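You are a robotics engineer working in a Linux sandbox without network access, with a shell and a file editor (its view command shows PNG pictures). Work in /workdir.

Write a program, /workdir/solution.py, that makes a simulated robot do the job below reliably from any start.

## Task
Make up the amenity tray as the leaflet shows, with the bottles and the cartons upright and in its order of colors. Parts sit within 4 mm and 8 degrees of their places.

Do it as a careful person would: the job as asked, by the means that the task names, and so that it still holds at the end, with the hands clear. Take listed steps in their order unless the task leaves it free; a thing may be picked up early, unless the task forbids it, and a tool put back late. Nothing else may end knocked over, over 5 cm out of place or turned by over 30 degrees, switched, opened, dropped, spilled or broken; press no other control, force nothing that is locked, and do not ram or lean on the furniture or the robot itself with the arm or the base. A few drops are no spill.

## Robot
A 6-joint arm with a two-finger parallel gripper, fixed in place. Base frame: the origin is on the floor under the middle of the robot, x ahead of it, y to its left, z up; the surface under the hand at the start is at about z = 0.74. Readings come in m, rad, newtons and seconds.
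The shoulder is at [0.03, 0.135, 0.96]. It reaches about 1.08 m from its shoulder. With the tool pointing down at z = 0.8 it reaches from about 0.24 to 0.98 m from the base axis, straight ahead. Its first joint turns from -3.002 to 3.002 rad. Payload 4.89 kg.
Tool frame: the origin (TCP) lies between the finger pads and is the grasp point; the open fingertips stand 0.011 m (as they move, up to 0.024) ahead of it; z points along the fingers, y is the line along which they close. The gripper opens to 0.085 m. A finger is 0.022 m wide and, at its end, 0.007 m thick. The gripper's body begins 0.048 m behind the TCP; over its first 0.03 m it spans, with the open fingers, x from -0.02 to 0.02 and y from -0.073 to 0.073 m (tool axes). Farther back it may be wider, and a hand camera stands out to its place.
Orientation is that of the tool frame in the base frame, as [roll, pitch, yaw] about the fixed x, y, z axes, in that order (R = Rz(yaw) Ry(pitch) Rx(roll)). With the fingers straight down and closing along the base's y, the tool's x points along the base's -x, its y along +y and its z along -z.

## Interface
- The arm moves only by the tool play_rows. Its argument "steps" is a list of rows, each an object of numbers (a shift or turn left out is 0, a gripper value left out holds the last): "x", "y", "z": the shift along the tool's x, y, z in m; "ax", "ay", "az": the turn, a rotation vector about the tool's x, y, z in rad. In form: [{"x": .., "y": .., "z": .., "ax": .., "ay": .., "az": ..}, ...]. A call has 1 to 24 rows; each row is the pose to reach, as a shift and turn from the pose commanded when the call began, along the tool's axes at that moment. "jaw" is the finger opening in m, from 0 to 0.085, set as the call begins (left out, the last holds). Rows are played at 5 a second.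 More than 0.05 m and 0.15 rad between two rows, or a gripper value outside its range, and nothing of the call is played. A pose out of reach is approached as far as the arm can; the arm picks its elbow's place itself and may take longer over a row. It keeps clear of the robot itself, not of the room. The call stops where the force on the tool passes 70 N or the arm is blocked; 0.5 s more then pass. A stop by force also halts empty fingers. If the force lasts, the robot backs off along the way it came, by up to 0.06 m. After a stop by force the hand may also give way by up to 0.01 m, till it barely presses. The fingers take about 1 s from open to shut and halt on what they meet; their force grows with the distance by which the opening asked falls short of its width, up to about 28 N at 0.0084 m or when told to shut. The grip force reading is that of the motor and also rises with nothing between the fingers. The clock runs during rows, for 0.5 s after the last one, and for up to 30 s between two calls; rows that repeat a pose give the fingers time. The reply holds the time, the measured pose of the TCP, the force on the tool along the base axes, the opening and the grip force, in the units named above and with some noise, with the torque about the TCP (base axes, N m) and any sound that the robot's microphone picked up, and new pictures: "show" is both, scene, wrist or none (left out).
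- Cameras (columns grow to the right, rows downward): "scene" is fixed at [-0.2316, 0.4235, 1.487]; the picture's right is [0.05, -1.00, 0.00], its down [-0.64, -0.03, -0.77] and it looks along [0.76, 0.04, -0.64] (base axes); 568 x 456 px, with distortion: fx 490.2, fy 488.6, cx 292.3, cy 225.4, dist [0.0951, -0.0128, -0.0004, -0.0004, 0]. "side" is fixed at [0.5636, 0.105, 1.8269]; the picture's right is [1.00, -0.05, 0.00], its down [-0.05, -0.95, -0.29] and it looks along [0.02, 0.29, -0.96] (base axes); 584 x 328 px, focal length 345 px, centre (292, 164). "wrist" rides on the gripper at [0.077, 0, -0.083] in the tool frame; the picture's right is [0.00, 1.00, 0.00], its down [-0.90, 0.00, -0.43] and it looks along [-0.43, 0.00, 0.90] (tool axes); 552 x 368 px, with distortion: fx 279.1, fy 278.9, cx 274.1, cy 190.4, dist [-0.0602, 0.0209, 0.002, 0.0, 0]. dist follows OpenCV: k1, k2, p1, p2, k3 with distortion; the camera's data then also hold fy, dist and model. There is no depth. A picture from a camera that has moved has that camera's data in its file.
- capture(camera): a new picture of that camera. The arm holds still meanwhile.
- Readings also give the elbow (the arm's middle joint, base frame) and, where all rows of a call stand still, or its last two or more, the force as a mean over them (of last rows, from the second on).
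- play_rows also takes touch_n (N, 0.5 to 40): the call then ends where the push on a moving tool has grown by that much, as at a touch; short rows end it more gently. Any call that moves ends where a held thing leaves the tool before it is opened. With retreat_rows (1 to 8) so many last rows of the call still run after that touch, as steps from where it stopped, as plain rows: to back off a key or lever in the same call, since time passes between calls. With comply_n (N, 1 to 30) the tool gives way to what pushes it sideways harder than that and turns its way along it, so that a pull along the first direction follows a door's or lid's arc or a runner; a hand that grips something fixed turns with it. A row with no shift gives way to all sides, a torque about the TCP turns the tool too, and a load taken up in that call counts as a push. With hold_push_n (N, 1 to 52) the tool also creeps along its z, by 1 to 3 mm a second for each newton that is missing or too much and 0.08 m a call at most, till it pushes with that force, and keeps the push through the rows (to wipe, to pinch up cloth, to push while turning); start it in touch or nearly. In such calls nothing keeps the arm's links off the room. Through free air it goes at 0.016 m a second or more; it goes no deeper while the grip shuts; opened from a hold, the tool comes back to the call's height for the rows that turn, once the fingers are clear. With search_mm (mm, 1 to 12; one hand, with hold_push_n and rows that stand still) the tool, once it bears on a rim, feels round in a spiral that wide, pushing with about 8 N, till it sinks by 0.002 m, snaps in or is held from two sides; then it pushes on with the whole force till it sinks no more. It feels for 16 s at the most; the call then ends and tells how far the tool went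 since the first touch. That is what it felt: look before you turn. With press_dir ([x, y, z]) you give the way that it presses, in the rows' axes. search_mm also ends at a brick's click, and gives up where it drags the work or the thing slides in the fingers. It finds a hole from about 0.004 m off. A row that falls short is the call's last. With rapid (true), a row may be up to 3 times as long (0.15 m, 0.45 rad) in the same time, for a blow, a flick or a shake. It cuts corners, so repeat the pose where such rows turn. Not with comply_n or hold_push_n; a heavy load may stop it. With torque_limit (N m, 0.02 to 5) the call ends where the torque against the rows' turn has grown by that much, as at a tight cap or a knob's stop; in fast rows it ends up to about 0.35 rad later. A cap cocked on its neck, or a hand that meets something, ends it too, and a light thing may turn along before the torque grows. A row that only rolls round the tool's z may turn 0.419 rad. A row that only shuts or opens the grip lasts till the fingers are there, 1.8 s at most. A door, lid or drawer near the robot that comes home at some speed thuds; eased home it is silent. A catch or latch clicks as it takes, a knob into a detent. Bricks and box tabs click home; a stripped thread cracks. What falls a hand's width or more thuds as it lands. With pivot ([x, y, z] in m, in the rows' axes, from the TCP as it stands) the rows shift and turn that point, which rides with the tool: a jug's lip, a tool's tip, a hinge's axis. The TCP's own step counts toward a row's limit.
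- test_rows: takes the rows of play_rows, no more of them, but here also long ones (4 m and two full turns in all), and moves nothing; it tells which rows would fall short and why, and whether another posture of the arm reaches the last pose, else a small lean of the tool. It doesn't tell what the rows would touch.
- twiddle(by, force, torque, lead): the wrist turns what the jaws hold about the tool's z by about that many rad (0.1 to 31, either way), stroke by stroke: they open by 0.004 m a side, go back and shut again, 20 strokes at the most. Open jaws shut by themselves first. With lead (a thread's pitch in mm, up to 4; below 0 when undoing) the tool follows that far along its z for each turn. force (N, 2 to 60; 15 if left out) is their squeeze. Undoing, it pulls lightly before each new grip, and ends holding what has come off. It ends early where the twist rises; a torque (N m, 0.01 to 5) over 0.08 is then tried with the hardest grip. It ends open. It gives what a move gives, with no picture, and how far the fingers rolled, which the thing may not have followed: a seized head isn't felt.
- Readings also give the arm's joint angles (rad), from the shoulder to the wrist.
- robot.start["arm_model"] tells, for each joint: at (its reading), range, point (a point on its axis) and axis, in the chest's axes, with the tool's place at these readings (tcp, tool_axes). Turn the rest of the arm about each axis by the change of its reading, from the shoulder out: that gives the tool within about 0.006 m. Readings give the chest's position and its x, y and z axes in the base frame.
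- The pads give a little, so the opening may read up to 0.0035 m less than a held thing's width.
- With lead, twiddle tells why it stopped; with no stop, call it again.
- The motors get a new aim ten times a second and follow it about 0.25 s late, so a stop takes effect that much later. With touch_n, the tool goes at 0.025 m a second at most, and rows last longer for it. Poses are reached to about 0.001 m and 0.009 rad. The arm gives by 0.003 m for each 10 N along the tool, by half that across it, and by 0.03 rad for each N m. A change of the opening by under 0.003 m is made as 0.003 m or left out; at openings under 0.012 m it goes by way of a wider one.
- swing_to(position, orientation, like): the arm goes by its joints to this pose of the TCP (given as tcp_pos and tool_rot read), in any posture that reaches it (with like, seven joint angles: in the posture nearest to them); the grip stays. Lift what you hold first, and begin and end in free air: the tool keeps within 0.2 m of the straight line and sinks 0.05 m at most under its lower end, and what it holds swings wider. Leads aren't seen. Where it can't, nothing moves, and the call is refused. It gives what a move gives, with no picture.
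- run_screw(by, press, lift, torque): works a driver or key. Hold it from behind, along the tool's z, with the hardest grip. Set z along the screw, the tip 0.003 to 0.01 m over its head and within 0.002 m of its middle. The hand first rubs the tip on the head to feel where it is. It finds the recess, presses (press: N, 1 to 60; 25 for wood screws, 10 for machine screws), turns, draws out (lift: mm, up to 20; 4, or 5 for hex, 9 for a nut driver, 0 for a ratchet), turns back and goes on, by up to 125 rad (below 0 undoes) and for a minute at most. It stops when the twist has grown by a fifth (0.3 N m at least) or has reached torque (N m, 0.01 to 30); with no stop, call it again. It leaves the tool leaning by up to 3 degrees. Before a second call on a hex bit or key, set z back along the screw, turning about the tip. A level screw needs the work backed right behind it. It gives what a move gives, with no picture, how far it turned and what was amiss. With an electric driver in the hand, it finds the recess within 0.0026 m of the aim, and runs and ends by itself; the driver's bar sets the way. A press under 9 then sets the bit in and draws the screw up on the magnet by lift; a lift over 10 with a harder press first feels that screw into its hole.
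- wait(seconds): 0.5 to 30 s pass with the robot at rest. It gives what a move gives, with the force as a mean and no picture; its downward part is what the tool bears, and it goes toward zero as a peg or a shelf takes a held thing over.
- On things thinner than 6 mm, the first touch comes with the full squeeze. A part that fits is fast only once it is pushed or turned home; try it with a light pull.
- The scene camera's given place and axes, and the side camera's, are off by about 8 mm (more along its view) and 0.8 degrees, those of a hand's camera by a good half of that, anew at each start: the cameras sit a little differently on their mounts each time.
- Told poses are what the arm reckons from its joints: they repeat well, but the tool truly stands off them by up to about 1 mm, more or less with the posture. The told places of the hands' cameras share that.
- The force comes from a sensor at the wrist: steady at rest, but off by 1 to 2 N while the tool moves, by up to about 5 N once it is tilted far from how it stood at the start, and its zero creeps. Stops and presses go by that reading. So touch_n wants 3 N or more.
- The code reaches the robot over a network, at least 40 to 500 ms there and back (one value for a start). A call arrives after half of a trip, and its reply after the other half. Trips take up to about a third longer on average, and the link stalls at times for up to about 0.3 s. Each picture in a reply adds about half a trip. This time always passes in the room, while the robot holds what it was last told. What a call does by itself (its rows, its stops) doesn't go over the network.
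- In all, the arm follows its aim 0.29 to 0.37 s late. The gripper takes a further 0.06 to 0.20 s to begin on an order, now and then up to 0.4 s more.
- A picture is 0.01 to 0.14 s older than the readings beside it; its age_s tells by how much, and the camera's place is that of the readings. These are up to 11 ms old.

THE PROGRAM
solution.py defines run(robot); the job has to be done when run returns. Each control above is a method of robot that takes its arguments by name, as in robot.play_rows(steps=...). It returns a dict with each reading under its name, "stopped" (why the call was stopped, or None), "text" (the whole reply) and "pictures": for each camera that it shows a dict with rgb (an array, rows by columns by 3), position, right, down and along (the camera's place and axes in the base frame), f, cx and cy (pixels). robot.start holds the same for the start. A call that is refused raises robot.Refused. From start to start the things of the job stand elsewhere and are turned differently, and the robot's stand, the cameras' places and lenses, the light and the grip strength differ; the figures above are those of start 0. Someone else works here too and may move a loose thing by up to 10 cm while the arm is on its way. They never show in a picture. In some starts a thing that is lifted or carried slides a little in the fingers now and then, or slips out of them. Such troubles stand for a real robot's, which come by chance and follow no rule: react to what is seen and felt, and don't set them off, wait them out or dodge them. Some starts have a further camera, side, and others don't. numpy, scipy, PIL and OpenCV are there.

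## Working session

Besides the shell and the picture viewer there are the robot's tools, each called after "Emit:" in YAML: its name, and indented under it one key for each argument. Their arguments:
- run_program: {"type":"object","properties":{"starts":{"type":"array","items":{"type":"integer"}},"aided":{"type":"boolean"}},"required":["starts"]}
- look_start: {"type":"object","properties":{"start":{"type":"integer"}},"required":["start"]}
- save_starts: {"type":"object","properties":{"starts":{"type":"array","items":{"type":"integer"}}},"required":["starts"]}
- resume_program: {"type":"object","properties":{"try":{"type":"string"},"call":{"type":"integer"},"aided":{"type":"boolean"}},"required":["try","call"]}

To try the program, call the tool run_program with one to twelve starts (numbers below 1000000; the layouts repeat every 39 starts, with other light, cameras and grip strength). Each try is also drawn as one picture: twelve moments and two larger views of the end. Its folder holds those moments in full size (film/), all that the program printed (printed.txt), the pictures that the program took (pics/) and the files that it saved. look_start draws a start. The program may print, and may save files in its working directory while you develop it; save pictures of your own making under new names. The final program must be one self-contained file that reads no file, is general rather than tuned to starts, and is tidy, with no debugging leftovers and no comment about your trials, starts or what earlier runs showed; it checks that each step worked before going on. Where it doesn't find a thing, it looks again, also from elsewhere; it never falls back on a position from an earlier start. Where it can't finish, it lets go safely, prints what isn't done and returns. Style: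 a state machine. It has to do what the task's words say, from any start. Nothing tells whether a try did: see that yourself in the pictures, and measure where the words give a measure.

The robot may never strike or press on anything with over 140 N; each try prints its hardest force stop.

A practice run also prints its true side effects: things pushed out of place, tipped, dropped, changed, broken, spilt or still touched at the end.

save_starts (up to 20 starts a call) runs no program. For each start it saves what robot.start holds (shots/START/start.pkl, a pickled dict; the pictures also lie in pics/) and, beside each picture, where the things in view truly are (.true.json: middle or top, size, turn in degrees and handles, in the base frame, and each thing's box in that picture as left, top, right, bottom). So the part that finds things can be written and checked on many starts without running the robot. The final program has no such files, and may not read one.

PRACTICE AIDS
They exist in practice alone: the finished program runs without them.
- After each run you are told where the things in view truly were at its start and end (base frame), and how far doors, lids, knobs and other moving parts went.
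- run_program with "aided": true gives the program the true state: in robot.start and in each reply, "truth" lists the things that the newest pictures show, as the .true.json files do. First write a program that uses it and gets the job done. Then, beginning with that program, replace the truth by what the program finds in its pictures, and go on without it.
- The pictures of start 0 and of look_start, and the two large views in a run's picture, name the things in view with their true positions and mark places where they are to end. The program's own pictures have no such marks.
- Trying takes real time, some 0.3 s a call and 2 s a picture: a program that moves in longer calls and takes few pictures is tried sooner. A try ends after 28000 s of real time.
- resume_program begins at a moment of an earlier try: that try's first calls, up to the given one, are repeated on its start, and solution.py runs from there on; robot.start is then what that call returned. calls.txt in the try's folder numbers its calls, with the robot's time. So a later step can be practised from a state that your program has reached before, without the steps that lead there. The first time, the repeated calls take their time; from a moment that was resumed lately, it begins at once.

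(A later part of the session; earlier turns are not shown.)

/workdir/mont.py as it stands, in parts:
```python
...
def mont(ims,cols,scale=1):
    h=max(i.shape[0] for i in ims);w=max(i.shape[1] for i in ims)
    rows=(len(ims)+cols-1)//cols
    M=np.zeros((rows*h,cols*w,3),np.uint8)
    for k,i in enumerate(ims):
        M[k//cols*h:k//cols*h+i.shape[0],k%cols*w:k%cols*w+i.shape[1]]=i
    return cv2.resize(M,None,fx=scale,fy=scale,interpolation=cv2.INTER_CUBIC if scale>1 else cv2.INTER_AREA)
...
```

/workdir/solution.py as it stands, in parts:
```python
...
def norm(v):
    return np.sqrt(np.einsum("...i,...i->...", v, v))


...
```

Emit:
run_program:
  starts: [120,127,155,163,156,157,160,162,165,192,189,183]

```text
start 120: the program ran to its end; ended at 784 s after 402 calls; force stops 0; side effects: none; picture: runs/015_start120/film.png
truly, at the start (base frame, m): bamboo bottle stand middle [0.443, 0.663, 0.766], turned -45.0 degrees; guest shampoo bottle middle [0.363, 0.569, 0.794], turned -41.0 degrees; guest conditioner bottle middle [0.271, 0.729, 0.756], turned -137.0 degrees; guest body wash bottle middle [0.394, 0.626, 0.794], turned 12.0 degrees; guest lotion bottle middle [0.435, 0.583, 0.794], turned -161.0 degrees; soap saucer middle [0.235, 0.557, 0.759], turned -98.0 degrees; wrapped soap middle [0.337, 0.458, 0.761], turned -45.0 degrees; frosted rinsing glass middle [0.816, 0.307, 0.79], turned 156.0 degrees; glass cover middle [0.754, 0.208, 0.756], turned -31.0 degrees; frosted rinsing glass middle [0.959, 0.317, 0.766], turned 134.0 degrees; glass cover middle [0.797, 0.107, 0.756], turned 73.0 degrees; dental kit carton middle [0.76, 0.053, 0.783], turned -45.0 degrees; shower cap carton middle [0.602, 0.128, 0.783],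 turned -41.0 degrees; cotton pad carton middle [0.67, 0.128, 0.783], turned -64.0 degrees
truly, at the end (base frame, m): bamboo bottle stand middle [0.539, 0.444, 0.772], turned 135.0 degrees; guest shampoo bottle middle [0.494, 0.489, 0.806], turned 174.0 degrees; guest conditioner bottle middle [0.523, 0.459, 0.806], turned -57.0 degrees; guest body wash bottle middle [0.553, 0.43, 0.806], turned -158.0 degrees; guest lotion bottle middle [0.583, 0.4, 0.806], turned -11.0 degrees; soap saucer middle [0.45, 0.4, 0.772], turned 135.0 degrees; wrapped soap middle [0.45, 0.4, 0.784], turned -45.0 degrees; frosted rinsing glass middle [0.625, 0.354, 0.796], turned 28.0 degrees; glass cover middle [0.625, 0.354, 0.831], turned -116.0 degrees; frosted rinsing glass middle [0.674, 0.307, 0.796], turned -152.0 degrees; glass cover middle [0.674, 0.307, 0.831], turned -2.0 degrees; dental kit carton middle [0.519, 0.328, 0.789], turned -45.0 degrees; shower cap carton middle [0.559, 0.288, 0.789], turned 135.0 degrees; cotton pad carton middle [0.601, 0.246, 0.789], turned 136.0 degrees; amenity tray middle [0.551, 0.361, 0.762], turned -45.0 degrees; amenity board middle [0.569, 0.379, 0.745], turned -45.0 degrees
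The tray is made up as the leaflet shows.

start 127: the program ran to its end; ended at 864 s after 444 calls; force stops 0; side effects: none; picture: runs/015_start127/film.png
truly, at the start (base frame, m): bamboo bottle stand middle [0.328, 0.836, 0.766], turned -64.0 degrees; guest shampoo bottle middle [0.394, 0.73, 0.794], turned 37.0 degrees; guest conditioner bottle middle [0.238, 0.677, 0.794], turned -98.0 degrees; guest body wash bottle middle [0.181, 0.75, 0.794], turned -3.0 degrees; guest lotion bottle middle [0.333, 0.671, 0.794], turned 1.0 degrees; soap saucer middle [0.067, 0.604, 0.755], turned -81.0 degrees; wrapped soap middle [0.207, 0.534, 0.761], turned -131.0 degrees; frosted rinsing glass middle [0.73, 0.421, 0.79], turned -75.0 degrees; glass cover middle [0.645, 0.342, 0.756], turned 32.0 degrees; frosted rinsing glass middle [0.856, 0.346, 0.785], turned 97.0 degrees; glass cover middle [0.676, 0.184, 0.756], turned -132.0 degrees; dental kit carton middle [0.826, 0.214, 0.75], turned -150.0 degrees; shower cap carton middle [0.532, 0.197, 0.783], turned 8.0 degrees; cotton pad carton middle [0.6, 0.213, 0.783], turned -45.0 degrees
truly, at the end (base frame, m): bamboo bottle stand middle [0.432, 0.55, 0.772], turned 135.0 degrees; guest shampoo bottle middle [0.387, 0.596, 0.806], turned -20.0 degrees; guest conditioner bottle middle [0.418, 0.565, 0.806], turned 77.0 degrees; guest body wash bottle middle [0.447, 0.535, 0.806], turned 81.0 degrees; guest lotion bottle middle [0.478, 0.506, 0.806], turned 22.0 degrees; soap saucer middle [0.343, 0.507, 0.772], turned -45.0 degrees; wrapped soap middle [0.344, 0.507, 0.784], turned -45.0 degrees; frosted rinsing glass middle [0.52, 0.461, 0.796], turned 135.0 degrees; glass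 cover middle [0.52, 0.461, 0.831], turned -154.0 degrees; frosted rinsing glass middle [0.567, 0.413, 0.796], turned -163.0 degrees; glass cover middle [0.567, 0.413, 0.831], turned 153.0 degrees; dental kit carton middle [0.413, 0.435, 0.789], turned 135.0 degrees; shower cap carton middle [0.453, 0.393, 0.789], turned -45.0 degrees; cotton pad carton middle [0.495, 0.353, 0.789], turned -45.0 degrees; amenity tray middle [0.445, 0.467, 0.762], turned -45.0 degrees; amenity board middle [0.463, 0.485, 0.745], turned -45.0 degrees
The tray is made up as the leaflet shows.

start 155: the program ran to its end; ended at 800 s after 421 calls; force stops 0; side effects: none; picture: runs/015_start155/film.png
truly, at the start (base frame, m): bamboo bottle stand middle [0.514, 0.804, 0.766], turned -45.0 degrees; guest shampoo bottle middle [0.453, 0.665, 0.794], turned -45.0 degrees; guest conditioner bottle middle [0.362, 0.745, 0.794], turned -39.0 degrees; guest body wash bottle middle [0.416, 0.72, 0.794], turned -72.0 degrees; guest lotion bottle middle [0.502, 0.714, 0.794], turned -45.0 degrees; soap saucer middle [0.276, 0.668, 0.759], turned -12.0 degrees; wrapped soap middle [0.393, 0.619, 0.761], turned 73.0 degrees; frosted rinsing glass middle [0.916, 0.39, 0.79], turned 163.0 degrees; glass cover middle [0.81, 0.364, 0.756], turned -45.0 degrees; frosted rinsing glass middle [0.966, 0.251, 0.785], turned -125.0 degrees; glass cover middle [0.83, 0.247, 0.756], turned 153.0 degrees; dental kit carton middle [0.911, 0.135, 0.762], turned 49.0 degrees; shower cap carton middle [0.741, 0.297, 0.783], turned 165.0 degrees; cotton pad carton middle [0.716, 0.23, 0.783], turned -110.0 degrees
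truly, at the end (base frame, m): bamboo bottle stand middle [0.61, 0.586, 0.772], turned -45.0 degrees; guest shampoo bottle middle [0.565, 0.63, 0.806], turned 140.0 degrees; guest conditioner bottle middle [0.595, 0.6, 0.806], turned -68.0 degrees; guest body wash bottle middle [0.625, 0.571, 0.806], turned -132.0 degrees; guest lotion bottle middle [0.654, 0.541, 0.806], turned 78.0 degrees; soap saucer middle [0.521, 0.542, 0.772], turned 135.0 degrees; wrapped soap middle [0.521, 0.542, 0.784], turned 135.0 degrees; frosted rinsing glass middle [0.697, 0.496, 0.796], turned -68.0 degrees; glass cover middle [0.697, 0.496, 0.831], turned 165.0 degrees; frosted rinsing glass middle [0.743, 0.449, 0.796], turned 34.0 degrees; glass cover middle [0.742, 0.449, 0.831], turned 102.0 degrees; dental kit carton middle [0.59, 0.47, 0.789], turned -45.0 degrees; shower cap carton middle [0.63, 0.428, 0.789], turned -45.0 degrees; cotton pad carton middle [0.672, 0.388, 0.789], turned -45.0 degrees; amenity tray middle [0.622, 0.502, 0.762], turned -45.0 degrees; amenity board middle [0.64, 0.52, 0.745], turned -45.0 degrees
The tray is made up as the leaflet shows.

start 163: the program ran to its end; ended at 781 s after 395 calls; force stops 0; side effects: none; picture: runs/015_start163/film.png
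truly, at the start (base frame, m): bamboo bottle stand middle [0.402, 0.771, 0.766], turned 42.0 degrees; guest shampoo bottle middle [0.416, 0.694, 0.794], turned -175.0 degrees; guest conditioner bottle middle [0.26, 0.694, 0.794], turned -22.0 degrees; guest body wash bottle middle [0.311, 0.655, 0.794], turned 69.0 degrees; guest lotion bottle middle [0.383, 0.644, 0.794], turned -125.0 degrees; soap saucer middle [0.158, 0.595, 0.759], turned -32.0 degrees; wrapped soap middle [0.302, 0.493, 0.761], turned -45.0 degrees; frosted rinsing glass middle [0.791, 0.354, 0.79], turned -143.0 degrees; glass cover middle [0.709, 0.27, 0.756], turned -100.0 degrees; frosted rinsing glass middle [0.881, 0.262, 0.79], turned -79.0 degrees; glass cover middle [0.764, 0.104, 0.756], turned 66.0 degrees; dental kit carton middle [0.913, 0.14, 0.75], turned -130.0 degrees; shower cap carton middle [0.598, 0.138, 0.783], turned 68.0 degrees; cotton pad carton middle [0.671, 0.142, 0.783], turned -45.0 degrees; amenity tray middle [0.516, 0.396, 0.762], turned -45.0 degrees; amenity board middle [0.534, 0.414, 0.745], turned -45.0 degrees
truly, at the end (base frame, m): bamboo bottle stand middle [0.504, 0.479, 0.772], turned -45.0 degrees; guest shampoo bottle middle [0.46, 0.524, 0.806], turned -86.0 degrees; guest conditioner bottle middle [0.49, 0.494, 0.806], turned -46.0 degrees; guest body wash bottle middle [0.519, 0.464, 0.806], turned -170.0 degrees; guest lotion bottle middle [0.549, 0.433, 0.806], turned -101.0 degrees; soap saucer middle [0.414, 0.435, 0.772], turned 135.0 degrees; wrapped soap middle [0.414, 0.435, 0.784], turned 135.0 degrees; frosted rinsing glass middle [0.591, 0.39, 0.796], turned 47.0 degrees; glass cover middle [0.591, 0.39, 0.831], turned -114.0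 degrees; frosted rinsing glass middle [0.637, 0.342, 0.796], turned -25.0 degrees; glass cover middle [0.638, 0.342, 0.831], turned 101.0 degrees; dental kit carton middle [0.484, 0.363, 0.789], turned -45.0 degrees; shower cap carton middle [0.525, 0.323, 0.789], turned -45.0 degrees; cotton pad carton middle [0.566, 0.281, 0.789], turned -45.0 degrees; amenity tray middle [0.516, 0.396, 0.762], turned -45.0 degrees; amenity board middle [0.534, 0.414, 0.745], turned -45.0 degrees
The tray is made up as the leaflet shows.

start 156: the program ran to its end; ended at 973 s after 497 calls; force stops 0; side effects: none; picture: runs/015_start156/film.png
truly, at the start (base frame, m): bamboo bottle stand middle [0.479, 0.698, 0.766], turned -45.0 degrees; guest shampoo bottle middle [0.441, 0.654, 0.794], turned 147.0 degrees; guest conditioner bottle middle [0.314, 0.782, 0.756], turned -133.0 degrees; guest body wash bottle middle [0.28, 0.75, 0.756], turned 45.0 degrees; guest lotion bottle middle [0.361, 0.483, 0.794], turned 54.0 degrees; soap saucer middle [0.234, 0.51, 0.755], turned -128.0 degrees; wrapped soap middle [0.397, 0.567, 0.761], turned -122.0 degrees; frosted rinsing glass middle [0.841, 0.325, 0.79], turned -45.0 degrees; glass cover middle [0.753, 0.237, 0.756], turned -170.0 degrees; frosted rinsing glass middle [0.945, 0.222, 0.79], turned -66.0 degrees; glass cover middle [0.858, 0.189, 0.756], turned 121.0 degrees; dental kit carton middle [0.804, 0.145, 0.783], turned -77.0 degrees; shower cap carton middle [0.688, 0.165, 0.783], turned -134.0 degrees; cotton pad carton middle [0.742, 0.142, 0.783], turned -45.0 degrees; amenity tray middle [0.587, 0.396, 0.762], turned -45.0 degrees; amenity board middle [0.605, 0.414, 0.745],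 turned -45.0 degrees
truly, at the end (base frame, m): bamboo bottle stand middle [0.575, 0.479, 0.772], turned 135.0 degrees; guest shampoo bottle middle [0.53, 0.523, 0.806], turned -116.0 degrees; guest conditioner bottle middle [0.559, 0.494, 0.806], turned -156.0 degrees; guest body wash bottle middle [0.59, 0.465, 0.806], turned -35.0 degrees; guest lotion bottle middle [0.62, 0.434, 0.806], turned 79.0 degrees; soap saucer middle [0.485, 0.436, 0.772], turned 135.0 degrees; wrapped soap middle [0.485, 0.436, 0.784], turned 135.0 degrees; frosted rinsing glass middle [0.661, 0.389, 0.796], turned -170.0 degrees; glass cover middle [0.661, 0.389, 0.831], turned -99.0 degrees; frosted rinsing glass middle [0.708, 0.342, 0.796], turned 39.0 degrees; glass cover middle [0.708, 0.342, 0.831], turned 62.0 degrees; dental kit carton middle [0.554, 0.363, 0.789], turned -44.0 degrees; shower cap carton middle [0.595, 0.322, 0.789], turned 135.0 degrees; cotton pad carton middle [0.637, 0.281, 0.789], turned 135.0 degrees; amenity tray middle [0.587, 0.396, 0.762], turned -45.0 degrees; amenity board middle [0.605, 0.414, 0.745], turned -45.0 degrees
The tray is made up as the leaflet shows.

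start 157: the program ran to its end; ended at 850 s after 392 calls; force stops 0; side effects: none; picture: runs/015_start157/film.png
truly, at the start (base frame, m): bamboo bottle stand middle [0.51, 0.811, 0.766], turned -161.0 degrees; guest shampoo bottle middle [0.422, 0.651, 0.794], turned 90.0 degrees; guest conditioner bottle middle [0.301, 0.834, 0.756], turned 45.0 degrees; guest body wash bottle middle [0.399, 0.747, 0.794], turned 90.0 degrees; guest lotion bottle middle [0.355, 0.638, 0.794], turned -61.0 degrees; soap saucer middle [0.201, 0.641, 0.757], turned -118.0 degrees; wrapped soap middle [0.373, 0.564, 0.761], turned -45.0 degrees; frosted rinsing glass middle [0.865, 0.413, 0.79], turned -132.0 degrees; glass cover middle [0.766, 0.313, 0.756], turned 54.0 degrees; frosted rinsing glass middle [0.957, 0.281, 0.79], turned -66.0 degrees; glass cover middle [0.845, 0.258, 0.756], turned -45.0 degrees; dental kit carton middle [0.825, 0.185, 0.783], turned -10.0 degrees; shower cap carton middle [0.68, 0.228, 0.783], turned 40.0 degrees; cotton pad carton middle [0.742, 0.213, 0.783], turned -45.0 degrees; amenity tray middle [0.587, 0.467, 0.762], turned -45.0 degrees; amenity board middle [0.605, 0.484, 0.745], turned -45.0 degrees
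truly, at the end (base frame, m): bamboo bottle stand middle [0.574, 0.55, 0.772], turned -45.0 degrees; guest shampoo bottle middle [0.529, 0.595, 0.806], turned 78.0 degrees; guest conditioner bottle middle [0.559, 0.565, 0.806], turned 6.0 degrees; guest body wash bottle middle [0.589, 0.535, 0.806], turned 167.0 degrees; guest lotion bottle middle [0.619, 0.505, 0.806], turned -32.0 degrees; soap saucer middle [0.486, 0.506, 0.772], turned -45.0 degrees; wrapped soap middle [0.486, 0.506, 0.784], turned 136.0 degrees; frosted rinsing glass middle [0.661, 0.461, 0.796], turned -41.0 degrees; glass cover middle [0.662, 0.46, 0.831], turned -87.0 degrees; frosted rinsing glass middle [0.709, 0.413, 0.796], turned 39.0 degrees; glass cover middle [0.709, 0.412, 0.831], turned -146.0 degrees; dental kit carton middle [0.554, 0.434, 0.789], turned -45.0 degrees; shower cap carton middle [0.595, 0.393, 0.789], turned -44.0 degrees; cotton pad carton middle [0.636, 0.352, 0.789], turned -44.0 degrees; amenity tray middle [0.587, 0.467, 0.762], turned -45.0 degrees; amenity board middle [0.605, 0.484, 0.745], turned -45.0 degrees
The tray is made up as the leaflet shows.

start 160: the program ran to its end; ended at 745 s after 373 calls; force stops 0; side effects: none; picture: runs/015_start160/film.png
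truly, at the start (base frame, m): bamboo bottle stand middle [0.228, 0.822, 0.766], turned 167.0 degrees; guest shampoo bottle middle [0.276, 0.629, 0.794], turned -45.0 degrees; guest conditioner bottle middle [0.228, 0.665, 0.794], turned -95.0 degrees; guest body wash bottle middle [0.168, 0.738, 0.794], turned -30.0 degrees; guest lotion bottle middle [0.309, 0.701, 0.794], turned 158.0 degrees; soap saucer middle [0.101, 0.588, 0.755], turned 160.0 degrees; wrapped soap middle [0.208, 0.552, 0.761], turned 8.0 degrees; frosted rinsing glass middle [0.742, 0.392, 0.79], turned -76.0 degrees; glass cover middle [0.633, 0.329, 0.756], turned -45.0 degrees; frosted rinsing glass middle [0.815, 0.311, 0.79], turned -27.0 degrees; glass cover middle [0.701, 0.279, 0.756], turned -118.0 degrees; dental kit carton middle [0.645, 0.134, 0.783], turned -45.0 degrees; shower cap carton middle [0.583, 0.221, 0.783], turned 116.0 degrees; cotton pad carton middle [0.549, 0.181, 0.783], turned -157.0 degrees; amenity tray middle [0.445, 0.467, 0.762], turned -45.0 degrees
truly, at the end (base frame, m): bamboo bottle stand middle [0.433, 0.549, 0.772], turned 135.0 degrees; guest shampoo bottle middle [0.389, 0.594, 0.806], turned -79.0 degrees; guest conditioner bottle middle [0.418, 0.563, 0.806], turned -7.0 degrees; guest body wash bottle middle [0.448, 0.535, 0.806], turned 11.0 degrees; guest lotion bottle middle [0.478, 0.504, 0.806], turned -114.0 degrees; soap saucer middle [0.344, 0.506, 0.772], turned 135.0 degrees; wrapped soap middle [0.344, 0.505, 0.784], turned 135.0 degrees; frosted rinsing glass middle [0.52, 0.46, 0.796], turned -48.0 degrees; glass cover middle [0.52, 0.461, 0.831], turned -57.0 degrees; frosted rinsing glass middle [0.567, 0.413, 0.796],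 turned 25.0 degrees; glass cover middle [0.568, 0.413, 0.831], turned -70.0 degrees; dental kit carton middle [0.413, 0.434, 0.789], turned -45.0 degrees; shower cap carton middle [0.454, 0.393, 0.789], turned 135.0 degrees; cotton pad carton middle [0.495, 0.352, 0.789], turned 135.0 degrees; amenity tray middle [0.445, 0.467, 0.762], turned -45.0 degrees; amenity board middle [0.463, 0.484, 0.745], turned -45.0 degrees
The tray is made up as the leaflet shows.

start 162: the program ran to its end; ended at 986 s after 475 calls; force stops 0; side effects: none; picture: runs/015_start162/film.png
truly, at the start (base frame, m): bamboo bottle stand middle [0.429, 0.822, 0.765], turned 148.0 degrees; guest shampoo bottle middle [0.349, 0.648, 0.794], turned 102.0 degrees; guest conditioner bottle middle [0.327, 0.795, 0.794], turned -140.0 degrees; guest body wash bottle middle [0.238, 0.715, 0.794], turned 164.0 degrees; guest lotion bottle middle [0.374, 0.701, 0.794], turned 67.0 degrees; soap saucer middle [0.192, 0.602, 0.759], turned 24.0 degrees; wrapped soap middle [0.308, 0.581, 0.761], turned 20.0 degrees; frosted rinsing glass middle [0.776, 0.366, 0.79], turned 28.0 degrees; glass cover middle [0.73, 0.292, 0.756], turned -30.0 degrees; frosted rinsing glass middle [0.89, 0.33, 0.79], turned -16.0 degrees; glass cover middle [0.805, 0.243, 0.756], turned 57.0 degrees; dental kit carton middle [0.761, 0.154, 0.783], turned -148.0 degrees; shower cap carton middle [0.537, 0.26, 0.783], turned 162.0 degrees; cotton pad carton middle [0.661, 0.227, 0.783], turned 172.0 degrees; amenity tray middle [0.516, 0.467, 0.762], turned -45.0 degrees; amenity board middle [0.534, 0.484, 0.745], turned -45.0 degrees
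truly, at the end (base frame, m): bamboo bottle stand middle [0.504, 0.55, 0.772], turned 135.0 degrees; guest shampoo bottle middle [0.459, 0.595, 0.806], turned -89.0 degrees; guest conditioner bottle middle [0.49, 0.565, 0.806], turned 159.0 degrees; guest body wash bottle middle [0.519, 0.536, 0.806], turned -143.0 degrees; guest lotion bottle middle [0.55, 0.506, 0.806], turned -137.0 degrees; soap saucer middle [0.415, 0.506, 0.772], turned 135.0 degrees; wrapped soap middle [0.414, 0.506, 0.784], turned 134.0 degrees; frosted rinsing glass middle [0.591, 0.46, 0.796], turned 178.0 degrees; glass cover middle [0.591, 0.461, 0.831], turned -101.0 degrees; frosted rinsing glass middle [0.638, 0.413, 0.796], turned 131.0 degrees; glass cover middle [0.638, 0.413, 0.831], turned 9.0 degrees; dental kit carton middle [0.484, 0.434, 0.789], turned -45.0 degrees; shower cap carton middle [0.525, 0.394, 0.789], turned -45.0 degrees; cotton pad carton middle [0.565, 0.353, 0.789], turned 135.0 degrees; amenity tray middle [0.516, 0.467, 0.762], turned -45.0 degrees; amenity board middle [0.534, 0.484, 0.745], turned -45.0 degrees
The tray is made up as the leaflet shows.

start 165: the program ran to its end; ended at 739 s after 377 calls; force stops 0; side effects: none; picture: runs/015_start165/film.png
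truly, at the start (base frame, m): bamboo bottle stand middle [0.402, 0.752, 0.766], turned -22.0 degrees; guest shampoo bottle middle [0.346, 0.559, 0.794], turned -45.0 degrees; guest conditioner bottle middle [0.317, 0.665, 0.794], turned 101.0 degrees; guest body wash bottle middle [0.27, 0.7, 0.794], turned -44.0 degrees; guest lotion bottle middle [0.38, 0.595, 0.794], turned 45.0 degrees; soap saucer middle [0.171, 0.522, 0.755], turned -37.0 degrees; wrapped soap middle [0.298, 0.512, 0.761], turned 9.0 degrees; frosted rinsing glass middle [0.797, 0.317, 0.79], turned 40.0 degrees; glass cover middle [0.704, 0.258, 0.756], turned -45.0 degrees; frosted rinsing glass middle [0.853, 0.22, 0.79], turned 144.0 degrees; glass cover middle [0.789, 0.157, 0.756], turned 50.0 degrees; dental kit carton middle [0.767, 0.088, 0.783], turned -62.0 degrees; shower cap carton middle [0.616, 0.218, 0.783], turned 46.0 degrees; cotton pad carton middle [0.626, 0.141, 0.783], turned 50.0 degrees; amenity tray middle [0.516, 0.396, 0.762], turned -45.0 degrees; amenity board middle [0.534, 0.414, 0.745], turned -45.0 degrees
truly, at the end (base frame, m): bamboo bottle stand middle [0.504, 0.478, 0.772], turned -45.0 degrees; guest shampoo bottle middle [0.459, 0.522, 0.806], turned -90.0 degrees; guest conditioner bottle middle [0.489, 0.492, 0.806], turned -79.0 degrees; guest body wash bottle middle [0.518, 0.462, 0.806], turned -140.0 degrees; guest lotion bottle middle [0.548, 0.433, 0.806], turned 11.0 degrees; soap saucer middle [0.414, 0.435, 0.772], turned -45.0 degrees; wrapped soap middle [0.414, 0.435, 0.784], turned 134.0 degrees; frosted rinsing glass middle [0.59, 0.389, 0.796], turned -54.0 degrees; glass cover middle [0.591, 0.389, 0.831], turned 119.0 degrees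; frosted rinsing glass middle [0.638, 0.343, 0.796], turned -134.0 degrees; glass cover middle [0.639, 0.343, 0.831], turned -22.0 degrees; dental kit carton middle [0.483, 0.363, 0.789], turned 135.0 degrees; shower cap carton middle [0.525, 0.322, 0.789], turned 135.0 degrees; cotton pad carton middle [0.566, 0.281, 0.789], turned 135.0 degrees; amenity tray middle [0.516, 0.396, 0.762], turned -45.0 degrees; amenity board middle [0.534, 0.414, 0.745], turned -45.0 degrees
The tray is made up as the leaflet shows.

start 192: the program ran to its end; ended at 1277 s after 664 calls; force stops 0; side effects: none; picture: runs/015_start192/film.png
truly, at the start (base frame, m): bamboo bottle stand middle [0.517, 0.769, 0.766], turned 49.0 degrees; guest shampoo bottle middle [0.489, 0.45, 0.794], turned -176.0 degrees; guest conditioner bottle middle [0.386, 0.75, 0.794], turned -25.0 degrees; guest body wash bottle middle [0.311, 0.777, 0.756], turned 44.0 degrees; guest lotion bottle middle [0.537, 0.679, 0.794], turned -45.0 degrees; soap saucer middle [0.309, 0.572, 0.755], turned 176.0 degrees; wrapped soap middle [0.445, 0.588, 0.761], turned -33.0 degrees; frosted rinsing glass middle [0.956, 0.412, 0.79], turned 58.0 degrees; glass cover middle [0.845, 0.329, 0.756], turned -45.0 degrees; frosted rinsing glass middle [1.073, 0.213, 0.766], turned -129.0 degrees; glass cover middle [0.919, 0.28, 0.756], turned -69.0 degrees; dental kit carton middle [0.905, 0.188, 0.783], turned 121.0 degrees; shower cap carton middle [0.724, 0.221, 0.783], turned -15.0 degrees; cotton pad carton middle [0.774, 0.29, 0.783], turned 157.0 degrees; amenity tray middle [0.658, 0.467, 0.762], turned -45.0 degrees; amenity board middle [0.675, 0.484, 0.745], turned -45.0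 degrees
truly, at the end (base frame, m): bamboo bottle stand middle [0.644, 0.55, 0.772], turned 135.0 degrees; guest shampoo bottle middle [0.599, 0.595, 0.806], turned -61.0 degrees; guest conditioner bottle middle [0.629, 0.566, 0.806], turned -39.0 degrees; guest body wash bottle middle [0.659, 0.535, 0.806], turned 56.0 degrees; guest lotion bottle middle [0.688, 0.506, 0.806], turned 169.0 degrees; soap saucer middle [0.556, 0.506, 0.772], turned -45.0 degrees; wrapped soap middle [0.555, 0.507, 0.784], turned 135.0 degrees; frosted rinsing glass middle [0.732, 0.46, 0.796], turned 172.0 degrees; glass cover middle [0.732, 0.461, 0.831], turned 75.0 degrees; frosted rinsing glass middle [0.779, 0.413, 0.796], turned -167.0 degrees; glass cover middle [0.779, 0.413, 0.831], turned 147.0 degrees; dental kit carton middle [0.625, 0.435, 0.789], turned 135.0 degrees; shower cap carton middle [0.665, 0.393, 0.789], turned 135.0 degrees; cotton pad carton middle [0.707, 0.352, 0.789], turned 135.0 degrees; amenity tray middle [0.657, 0.467, 0.762], turned -45.0 degrees; amenity board middle [0.675, 0.484, 0.745], turned -45.0 degrees
The tray is made up as the leaflet shows.

start 189: the program ran to its end; ended at 957 s after 478 calls; force stops 0; side effects: none; picture: runs/015_start189/film.png
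truly, at the start (base frame, m): bamboo bottle stand middle [0.421, 0.761, 0.766], turned -51.0 degrees; guest shampoo bottle middle [0.374, 0.624, 0.794], turned 152.0 degrees; guest conditioner bottle middle [0.316, 0.647, 0.794], turned -154.0 degrees; guest body wash bottle middle [0.262, 0.694, 0.794], turned 149.0 degrees; guest lotion bottle middle [0.412, 0.384, 0.794], turned 179.0 degrees; soap saucer middle [0.223, 0.595, 0.759], turned 115.0 degrees; wrapped soap middle [0.306, 0.534, 0.761], turned 29.0 degrees; frosted rinsing glass middle [0.81, 0.346, 0.79], turned -67.0 degrees; glass cover middle [0.739, 0.293, 0.756], turned -45.0 degrees; frosted rinsing glass middle [0.94, 0.268, 0.79], turned -147.0 degrees; glass cover middle [0.839, 0.182, 0.756], turned -104.0 degrees; dental kit carton middle [0.764, 0.209, 0.783], turned 48.0 degrees; shower cap carton middle [0.651, 0.152, 0.783], turned 66.0 degrees; cotton pad carton middle [0.706, 0.228, 0.783], turned -120.0 degrees
truly, at the end (base frame, m): bamboo bottle stand middle [0.538, 0.515, 0.772], turned 135.0 degrees; guest shampoo bottle middle [0.494, 0.559, 0.806], turned 42.0 degrees; guest conditioner bottle middle [0.524, 0.529, 0.806], turned -4.0 degrees; guest body wash bottle middle [0.553, 0.499, 0.806], turned -102.0 degrees; guest lotion bottle middle [0.583, 0.469, 0.806], turned 34.0 degrees; soap saucer middle [0.45, 0.47, 0.772], turned -45.0 degrees; wrapped soap middle [0.45, 0.47, 0.784], turned -45.0 degrees; frosted rinsing glass middle [0.626, 0.425, 0.796], turned -151.0 degrees; glass cover middle [0.626, 0.425, 0.831], turned -14.0 degrees; frosted rinsing glass middle [0.673, 0.377, 0.796], turned -48.0 degrees; glass cover middle [0.673, 0.378, 0.831], turned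 31.0 degrees; dental kit carton middle [0.519, 0.399, 0.789], turned 135.0 degrees; shower cap carton middle [0.56, 0.357, 0.789], turned 135.0 degrees; cotton pad carton middle [0.6, 0.317, 0.789], turned -45.0 degrees; amenity tray middle [0.552, 0.431, 0.762], turned -45.0 degrees; amenity board middle [0.569, 0.449, 0.745], turned -45.0 degrees
The tray is made up as the leaflet shows.

start 183: the program ran to its end; ended at 1025 s after 453 calls; force stops 0; side effects: none; picture: runs/015_start183/film.png
truly, at the start (base frame, m): bamboo bottle stand middle [0.309, 0.934, 0.766], turned 166.0 degrees; guest shampoo bottle middle [0.239, 0.557, 0.794], turned -148.0 degrees; guest conditioner bottle middle [0.275, 0.807, 0.794], turned 58.0 degrees; guest body wash bottle middle [0.157, 0.802, 0.794], turned -10.0 degrees; guest lotion bottle middle [0.379, 0.825, 0.794], turned -85.0 degrees; soap saucer middle [0.078, 0.686, 0.756], turned 34.0 degrees; wrapped soap middle [0.198, 0.601, 0.761], turned 33.0 degrees; frosted rinsing glass middle [0.7, 0.467, 0.79], turned -45.0 degrees; glass cover middle [0.646, 0.398, 0.756], turned 105.0 degrees; frosted rinsing glass middle [0.896, 0.446, 0.766], turned 128.0 degrees; glass cover middle [0.697, 0.289, 0.756], turned -7.0 degrees; dental kit carton middle [0.654, 0.23, 0.783], turned -45.0 degrees; shower cap carton middle [0.568, 0.337, 0.783], turned -40.0 degrees; cotton pad carton middle [0.537, 0.289, 0.783], turned 18.0 degrees
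truly, at the end (base frame, m): bamboo bottle stand middle [0.432, 0.621, 0.772], turned -45.0 degrees; guest shampoo bottle middle [0.388, 0.666, 0.806], turned -59.0 degrees; guest conditioner bottle middle [0.418, 0.636, 0.806], turned -9.0 degrees; guest body wash bottle middle [0.448, 0.606, 0.806], turned -164.0 degrees; guest lotion bottle middle [0.476, 0.576, 0.806], turned -130.0 degrees; soap saucer middle [0.344, 0.577, 0.772], turned 135.0 degrees; wrapped soap middle [0.343, 0.576, 0.784], turned -45.0 degrees; frosted rinsing glass middle [0.52, 0.531, 0.796], turned -5.0 degrees; glass cover middle [0.521, 0.531, 0.831], turned 36.0 degrees; frosted rinsing glass middle [0.568, 0.483, 0.796], turned -102.0 degrees; glass cover middle [0.568, 0.483, 0.831], turned -117.0 degrees; dental kit carton middle [0.413, 0.505, 0.789], turned 135.0 degrees; shower cap carton middle [0.453, 0.464, 0.789], turned -45.0 degrees; cotton pad carton middle [0.495, 0.423, 0.789], turned -45.0 degrees; amenity tray middle [0.445, 0.537, 0.762], turned -45.0 degrees; amenity board middle [0.463, 0.555, 0.745], turned -45.0 degrees
The tray is made up as the leaflet shows.
```

```bash
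cd /workdir; ls runs/015_start192 | head; sed -n 1,6p runs/015_start192/calls.txt | cut -c1-300; for d in runs/015_*; do echo $d left=$(grep -c 'left the tool' $d/calls.txt) thud=$(grep -ci 'thud' $d/calls.txt) ; done; cat runs/015_start192/printed.txt | head
```

```text
calls.txt
film
film.png
pics
printed.txt
solution.py
1 0.1 s capture
2 0.2 s capture
3 1.3 s wait
4 1.6 s capture
5 7.5 s play_rows
6 8.6 s wait
runs/015_start120 left=0 thud=0
runs/015_start127 left=0 thud=0
runs/015_start155 left=0 thud=0
runs/015_start156 left=0 thud=0
runs/015_start157 left=0 thud=0
runs/015_start160 left=0 thud=0
runs/015_start162 left=0 thud=0
runs/015_start163 left=0 thud=0
runs/015_start165 left=0 thud=0
runs/015_start183 left=0 thud=0
runs/015_start189 left=0 thud=0
runs/015_start192 left=0 thud=0
The tray is made up as the leaflet shows.
```

View /workdir/runs/015_start192/film.png

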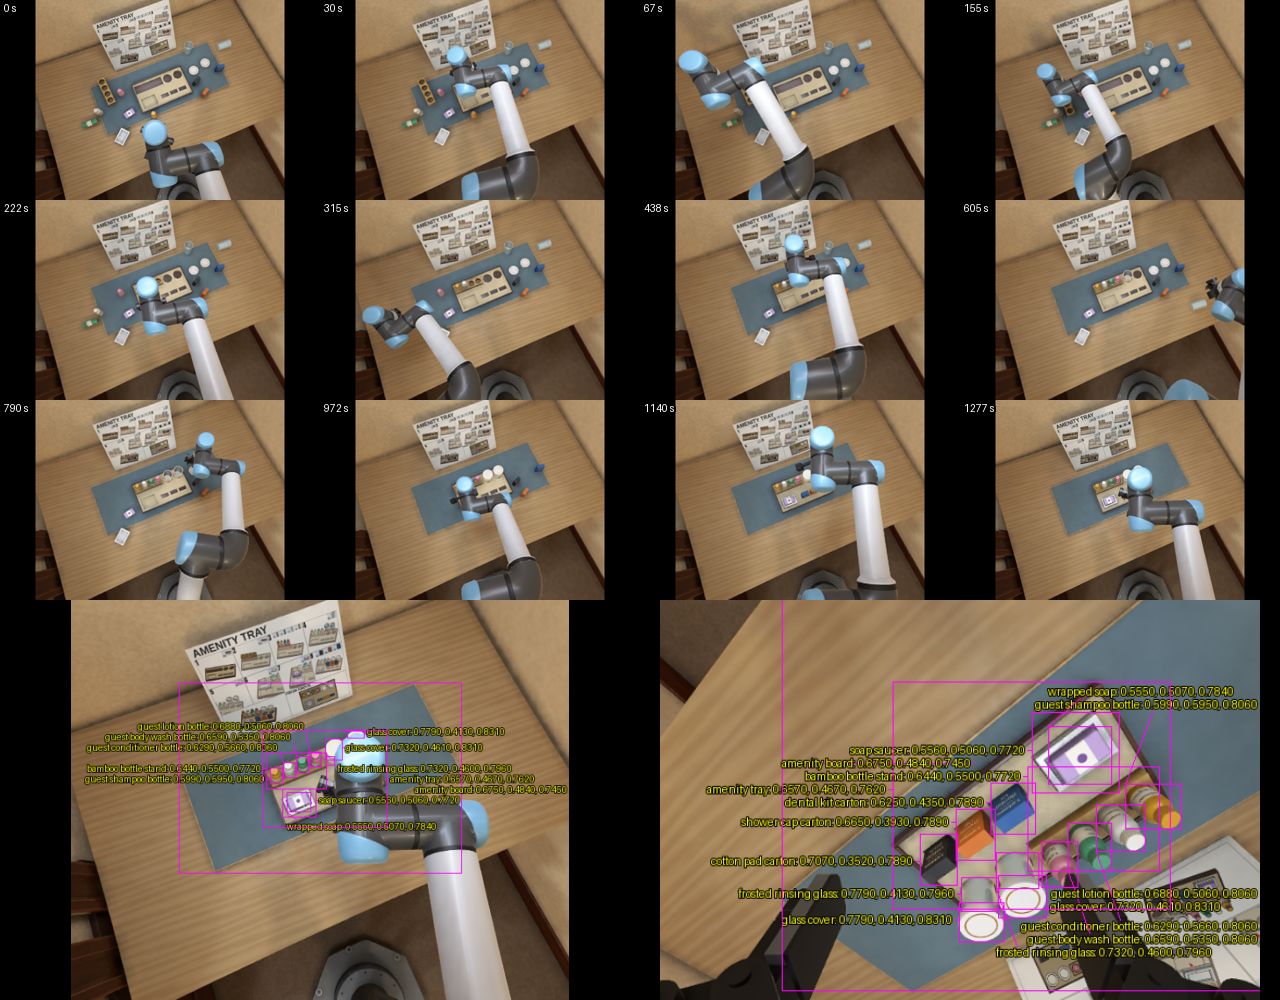

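```bash
cd /workdir && grep -n "wait" src/*.py; cat > cnt.py <<'E'
import glob,sys,re
for d in sorted(glob.glob(f'runs/{sys.argv[1]}_*')):
    rows=[l.split() for l in open(d+'/calls.txt')]
    t=[float(r[1]) for r in rows]; n=[r[3] for r in rows]
    rec=[(rows[i][0],t[i]) for i in range(1,len(rows)-1) if n[i]=='wait' and n[i+1]!='capture' and t[i]-t[i-1]>1.45]
    print(d,len(rec),rec)
E
python cnt.py 014; python cnt.py 015
```

```text
src/g_arm.py:145:    def wait(self, seconds=0.5):
src/g_arm.py:146:        self.note(self.robot.wait(seconds=seconds))
src/g_arm.py:150:        self.wait()
src/j_job.py:310:        arm.wait(1.5)
runs/014_start138 0 []
runs/014_start139 0 []
runs/014_start140 0 []
runs/014_start141 0 []
runs/014_start142 0 []
runs/014_start143 0 []
runs/014_start145 2 [('176', 369.6), ('307', 608.5)]
runs/014_start146 0 []
runs/014_start147 0 []
runs/014_start149 0 []
runs/014_start150 1 [('78', 160.2)]
runs/014_start151 1 [('326', 655.8)]
runs/015_start120 0 []
runs/015_start127 2 [('174', 354.8), ('330', 655.5)]
runs/015_start155 1 [('60', 115.8)]
runs/015_start156 1 [('359', 719.0)]
runs/015_start157 1 [('237', 531.9)]
runs/015_start160 0 []
runs/015_start162 2 [('116', 248.1), ('389', 817.3)]
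runs/015_start163 0 []
runs/015_start165 0 []
runs/015_start183 0 []
runs/015_start189 4 [('160', 349.7), ('206', 436.8), ('410', 830.3), ('433', 874.6)]
runs/015_start192 2 [('61', 126.6), ('297', 582.2)]
```

```bash
cd /workdir && cat > meas.py <<'E'
import numpy as np
seats=[(-68,50),(-131,50),(-89,50),(-47,50),(-5,50),(-100,-44),(-100,-44),(57,48),(57,48),(124,48),(124,48),(0,-46),(58,-46),(116,-46)]
def meas(D):
    c=np.sqrt(.5); R=np.array([[c,-c],[c,c]])
    for s,v in D.items():
        v=np.array(v.split(),float).reshape(-1,2); p=(v[:-1]-v[-1])@R.T
        e=np.linalg.norm(p-seats,axis=1); print(s,'max %.1f mm'%e.max(),'part',e.argmax())
E
python - <<'E'
from meas import meas
meas({
120:"539 444 494 489 523 459 553 430 583 400 450 400 450 400 625 354 625 354 674 307 674 307 519 328 559 288 601 246 551 361",
127:"432 550 387 596 418 565 447 535 478 506 343 507 344 507 520 461 520 461 567 413 567 413 413 435 453 393 495 353 445 467",
155:"610 586 565 630 595 600 625 571 654 541 521 542 521 542 697 496 697 496 743 449 742 449 590 470 630 428 672 388 622 502",
163:"504 479 460 524 490 494 519 464 549 433 414 435 414 435 591 390 591 390 637 342 638 342 484 363 525 323 566 281 516 396",
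156:"575 479 530 523 559 494 590 465 620 434 485 436 485 436 661 389 661 389 708 342 708 342 554 363 595 322 637 281 587 396",
157:"574 550 529 595 559 565 589 535 619 505 486 506 486 506 661 461 662 460 709 413 709 412 554 434 595 393 636 352 587 467",
160:"433 549 389 594 418 563 448 535 478 504 344 506 344 505 520 460 520 461 567 413 568 413 413 434 454 393 495 352 445 467",
162:"504 550 459 595 490 565 519 536 550 506 415 506 414 506 591 460 591 461 638 413 638 413 484 434 525 394 565 353 516 467",
165:"504 478 459 522 489 492 518 462 548 433 414 435 414 435 590 389 591 389 638 343 639 343 483 363 525 322 566 281 516 396",
192:"644 550 599 595 629 566 659 535 688 506 556 506 555 507 732 460 732 461 779 413 779 413 625 435 665 393 707 352 657 467",
189:"538 515 494 559 524 529 553 499 583 469 450 470 450 470 626 425 626 425 673 377 673 378 519 399 560 357 600 317 552 431",
183:"432 621 388 666 418 636 448 606 476 576 344 577 343 576 520 531 521 531 568 483 568 483 413 505 453 464 495 423 445 537"})
E
cmp solution.py runs/015_start192/solution.py && echo same; grep -nE "open\(|pickle|imwrite|truth|print\(" solution.py
```

```text
120 max 1.4 mm part 9
127 max 1.2 mm part 1
155 max 1.8 mm part 10
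163 max 2.2 mm part 4
156 max 1.5 mm part 4
157 max 1.3 mm part 10
160 max 2.4 mm part 2
162 max 2.2 mm part 4
165 max 2.6 mm part 3
192 max 1.0 mm part 5
189 max 1.6 mm part 13
183 max 1.8 mm part 8
same
1856:            print("Not done: the tray or its leaflet could not be made out.")
1858:            print("Not done, as these are not in their places: " + ", ".join(missing) + ".")
1860:            print("The tray is made up as the leaflet shows.")
```

```bash
cd /workdir && ls runs/015_start189/pics | head -8; ls runs/015_start189/pics | wc -l; cat mont.py; for x in 127:174 127:330 155:60 156:359 157:237 162:116 162:389 189:160 189:206 189:410 189:433 192:61 192:297; do s=${x%:*}; c=${x#*:}; echo "$x: $(sed -n "$((c-9)),$((c+6))p" runs/015_start$s/calls.txt | awk '{printf "%s:%s%s ", $1, substr($4,1,1), $2}')"; done
```

```text
000_scene.json
000_scene.png
000_side.json
000_side.png
000_wrist.json
000_wrist.png
001_scene.json
001_scene.png
204
import cv2,numpy as np,sys
def mont(ims,cols,scale=1):
    h=max(i.shape[0] for i in ims);w=max(i.shape[1] for i in ims)
    rows=(len(ims)+cols-1)//cols
    M=np.zeros((rows*h,cols*w,3),np.uint8)
    for k,i in enumerate(ims):
        M[k//cols*h:k//cols*h+i.shape[0],k%cols*w:k%cols*w+i.shape[1]]=i
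    return cv2.resize(M,None,fx=scale,fy=scale,interpolation=cv2.INTER_CUBIC if scale>1 else cv2.INTER_AREA)
if __name__=='__main__':
    out,cols,scale=sys.argv[1],int(sys.argv[2]),float(sys.argv[3])
    ims=[]
    for f in sys.argv[4:]:
        i=cv2.imread(f); cv2.putText(i,f[-32:],(3,12),0,0.4,(0,255,255),1); ims.append(i)
    cv2.imwrite(out,mont(ims,cols,scale))
127:174: 165:c339.0 166:p340.7 167:p342.5 168:w343.6 169:c343.7 170:p346.9 171:p349.3 172:p351.1 173:p352.7 174:w354.8 175:p357.4 176:p359.2 177:w360.3 178:c360.4 179:p363.4 180:w364.6 
127:330: 321:c637.5 322:p639.2 323:p643.8 324:w644.9 325:c645.0 326:p648.1 327:p649.9 328:p651.7 329:p653.4 330:w655.5 331:p657.3 332:p659.1 333:p660.9 334:w662.0 335:c662.1 336:p665.1 
155:60: 51:w101.3 52:c101.3 53:p103.0 54:p106.0 55:w107.0 56:c107.1 57:p110.0 58:p112.1 59:p113.7 60:w115.8 61:p117.5 62:p122.8 63:p124.7 64:w125.8 65:c125.9 66:p128.6 
156:359: 350:w704.5 351:c704.6 352:p706.0 353:p709.1 354:w710.1 355:c710.2 356:p713.2 357:p715.5 358:p716.9 359:w719.0 360:p720.7 361:p724.8 362:p726.5 363:w727.6 364:c727.6 365:p730.6 
157:237: 228:w514.9 229:c515.2 230:p517.1 231:p520.6 232:w521.9 233:c522.3 234:p525.6 235:p527.6 236:p529.5 237:w531.9 238:p533.8 239:p539.5 240:p542.4 241:p544.4 242:w545.7 243:c546.0 
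162:116: 107:c228.9 108:p231.0 109:p234.5 110:w235.7 111:c235.9 112:p239.2 113:p241.7 114:p243.6 115:p245.9 116:w248.1 117:p250.6 118:p252.6 119:w253.9 120:c254.1 121:p257.3 122:w258.5 
162:389: 380:c798.6 381:p800.7 382:p804.0 383:w805.2 384:c805.4 385:p808.4 386:p810.1 387:p812.0 388:p815.1 389:w817.3 390:p821.2 391:p823.2 392:w824.5 393:c824.7 394:p827.9 395:w829.1 
189:160: 151:c332.3 152:p334.2 153:p337.4 154:w338.5 155:c338.7 156:p341.6 157:p343.8 158:p345.5 159:p347.6 160:w349.7 161:p352.3 162:p354.3 163:w355.4 164:c355.6 165:p358.7 166:w359.9 
189:206: 197:c421.4 198:p423.2 199:p425.0 200:w426.1 201:c426.3 202:p429.2 203:p431.4 204:p433.2 205:p434.6 206:w436.8 207:p438.6 208:p440.6 209:p442.4 210:w443.5 211:c443.7 212:p446.8 
189:410: 401:c813.8 402:p815.7 403:p818.7 404:w819.9 405:c820.0 406:p822.9 407:p825.1 408:p826.9 409:p828.1 410:w830.3 411:p832.0 412:p837.6 413:p840.2 414:p842.1 415:w843.4 416:c843.6 
189:433: 424:w859.4 425:c859.6 426:p861.7 427:p864.7 428:w865.9 429:c866.0 430:p869.0 431:p870.6 432:p872.5 433:w874.6 434:p876.4 435:p882.0 436:p885.6 437:p887.8 438:w888.9 439:c889.1 
192:61: 52:c109.6 53:p111.3 54:p114.5 55:w115.6 56:c115.6 57:p118.7 58:p121.0 59:p122.7 60:p124.5 61:w126.6 62:p129.4 63:p131.2 64:w132.2 65:c132.3 66:p135.1 67:w136.2 
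192:297: 288:p563.8 289:p569.4 290:p570.3 291:w571.4 292:c571.5 293:p574.4 294:p576.6 295:p578.4 296:p580.1 297:w582.2 298:p583.9 299:p586.3 300:p588.1 301:w589.1 302:c589.2 303:p592.2 
```

```bash
cd /workdir && ls runs/015_start189/pics | grep png | sed -n 1,14p | tr '\n' ' '; python - <<'E'
import glob,cv2,os
from mont import mont
ims=[]
for x in "127:174 127:330 155:60 156:359 157:237 162:116 162:389 189:160 189:206 189:410 189:433 192:61 192:297".split():
    s,c=x.split(':'); d=f'runs/015_start{s}'
    rows=[l.split() for l in open(d+'/calls.txt')]
    caps=[int(r[0]) for r in rows if r[3]=='capture']
    k=next(i for i,n in enumerate(caps) if n>int(c))
    fs=sorted(f for f in glob.glob(d+'/pics/*.png') if not os.path.basename(f).startswith('000'))
    print(x,len(caps),len(fs),fs[k] if k<len(fs) else None)
    if k<len(fs):
        i=cv2.resize(cv2.imread(fs[k]),(552,368)); cv2.putText(i,x,(5,24),0,0.8,(0,255,255),2); ims.append(i)
cv2.imwrite('v/slips015.png',mont(ims,4,0.65))
E
```

```text
000_scene.png 000_side.png 000_wrist.png 001_scene.png 002_side.png 004_wrist.png 008_wrist.png 012_wrist.png 016_wrist.png 020_wrist.png 024_wrist.png 028_wrist.png 032_wrist.png 036_wrist.png 127:174 93 93 runs/015_start127/pics/213_wrist.png
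127:330 93 93 runs/015_start127/pics/382_wrist.png
155:60 88 88 runs/015_start155/pics/081_wrist.png
156:359 102 102 runs/015_start156/pics/411_wrist.png
157:237 82 82 runs/015_start157/pics/284_wrist.png
162:116 100 100 runs/015_start162/pics/147_wrist.png
162:389 100 100 runs/015_start162/pics/442_wrist.png
189:160 99 99 runs/015_start189/pics/198_wrist.png
189:206 99 99 runs/015_start189/pics/249_wrist.png
189:410 99 99 runs/015_start189/pics/466_wrist.png
189:433 99 99 runs/015_start189/pics/490_wrist.png
192:61 139 139 runs/015_start192/pics/081_wrist.png
192:297 139 139 runs/015_start192/pics/344_wrist.png
```

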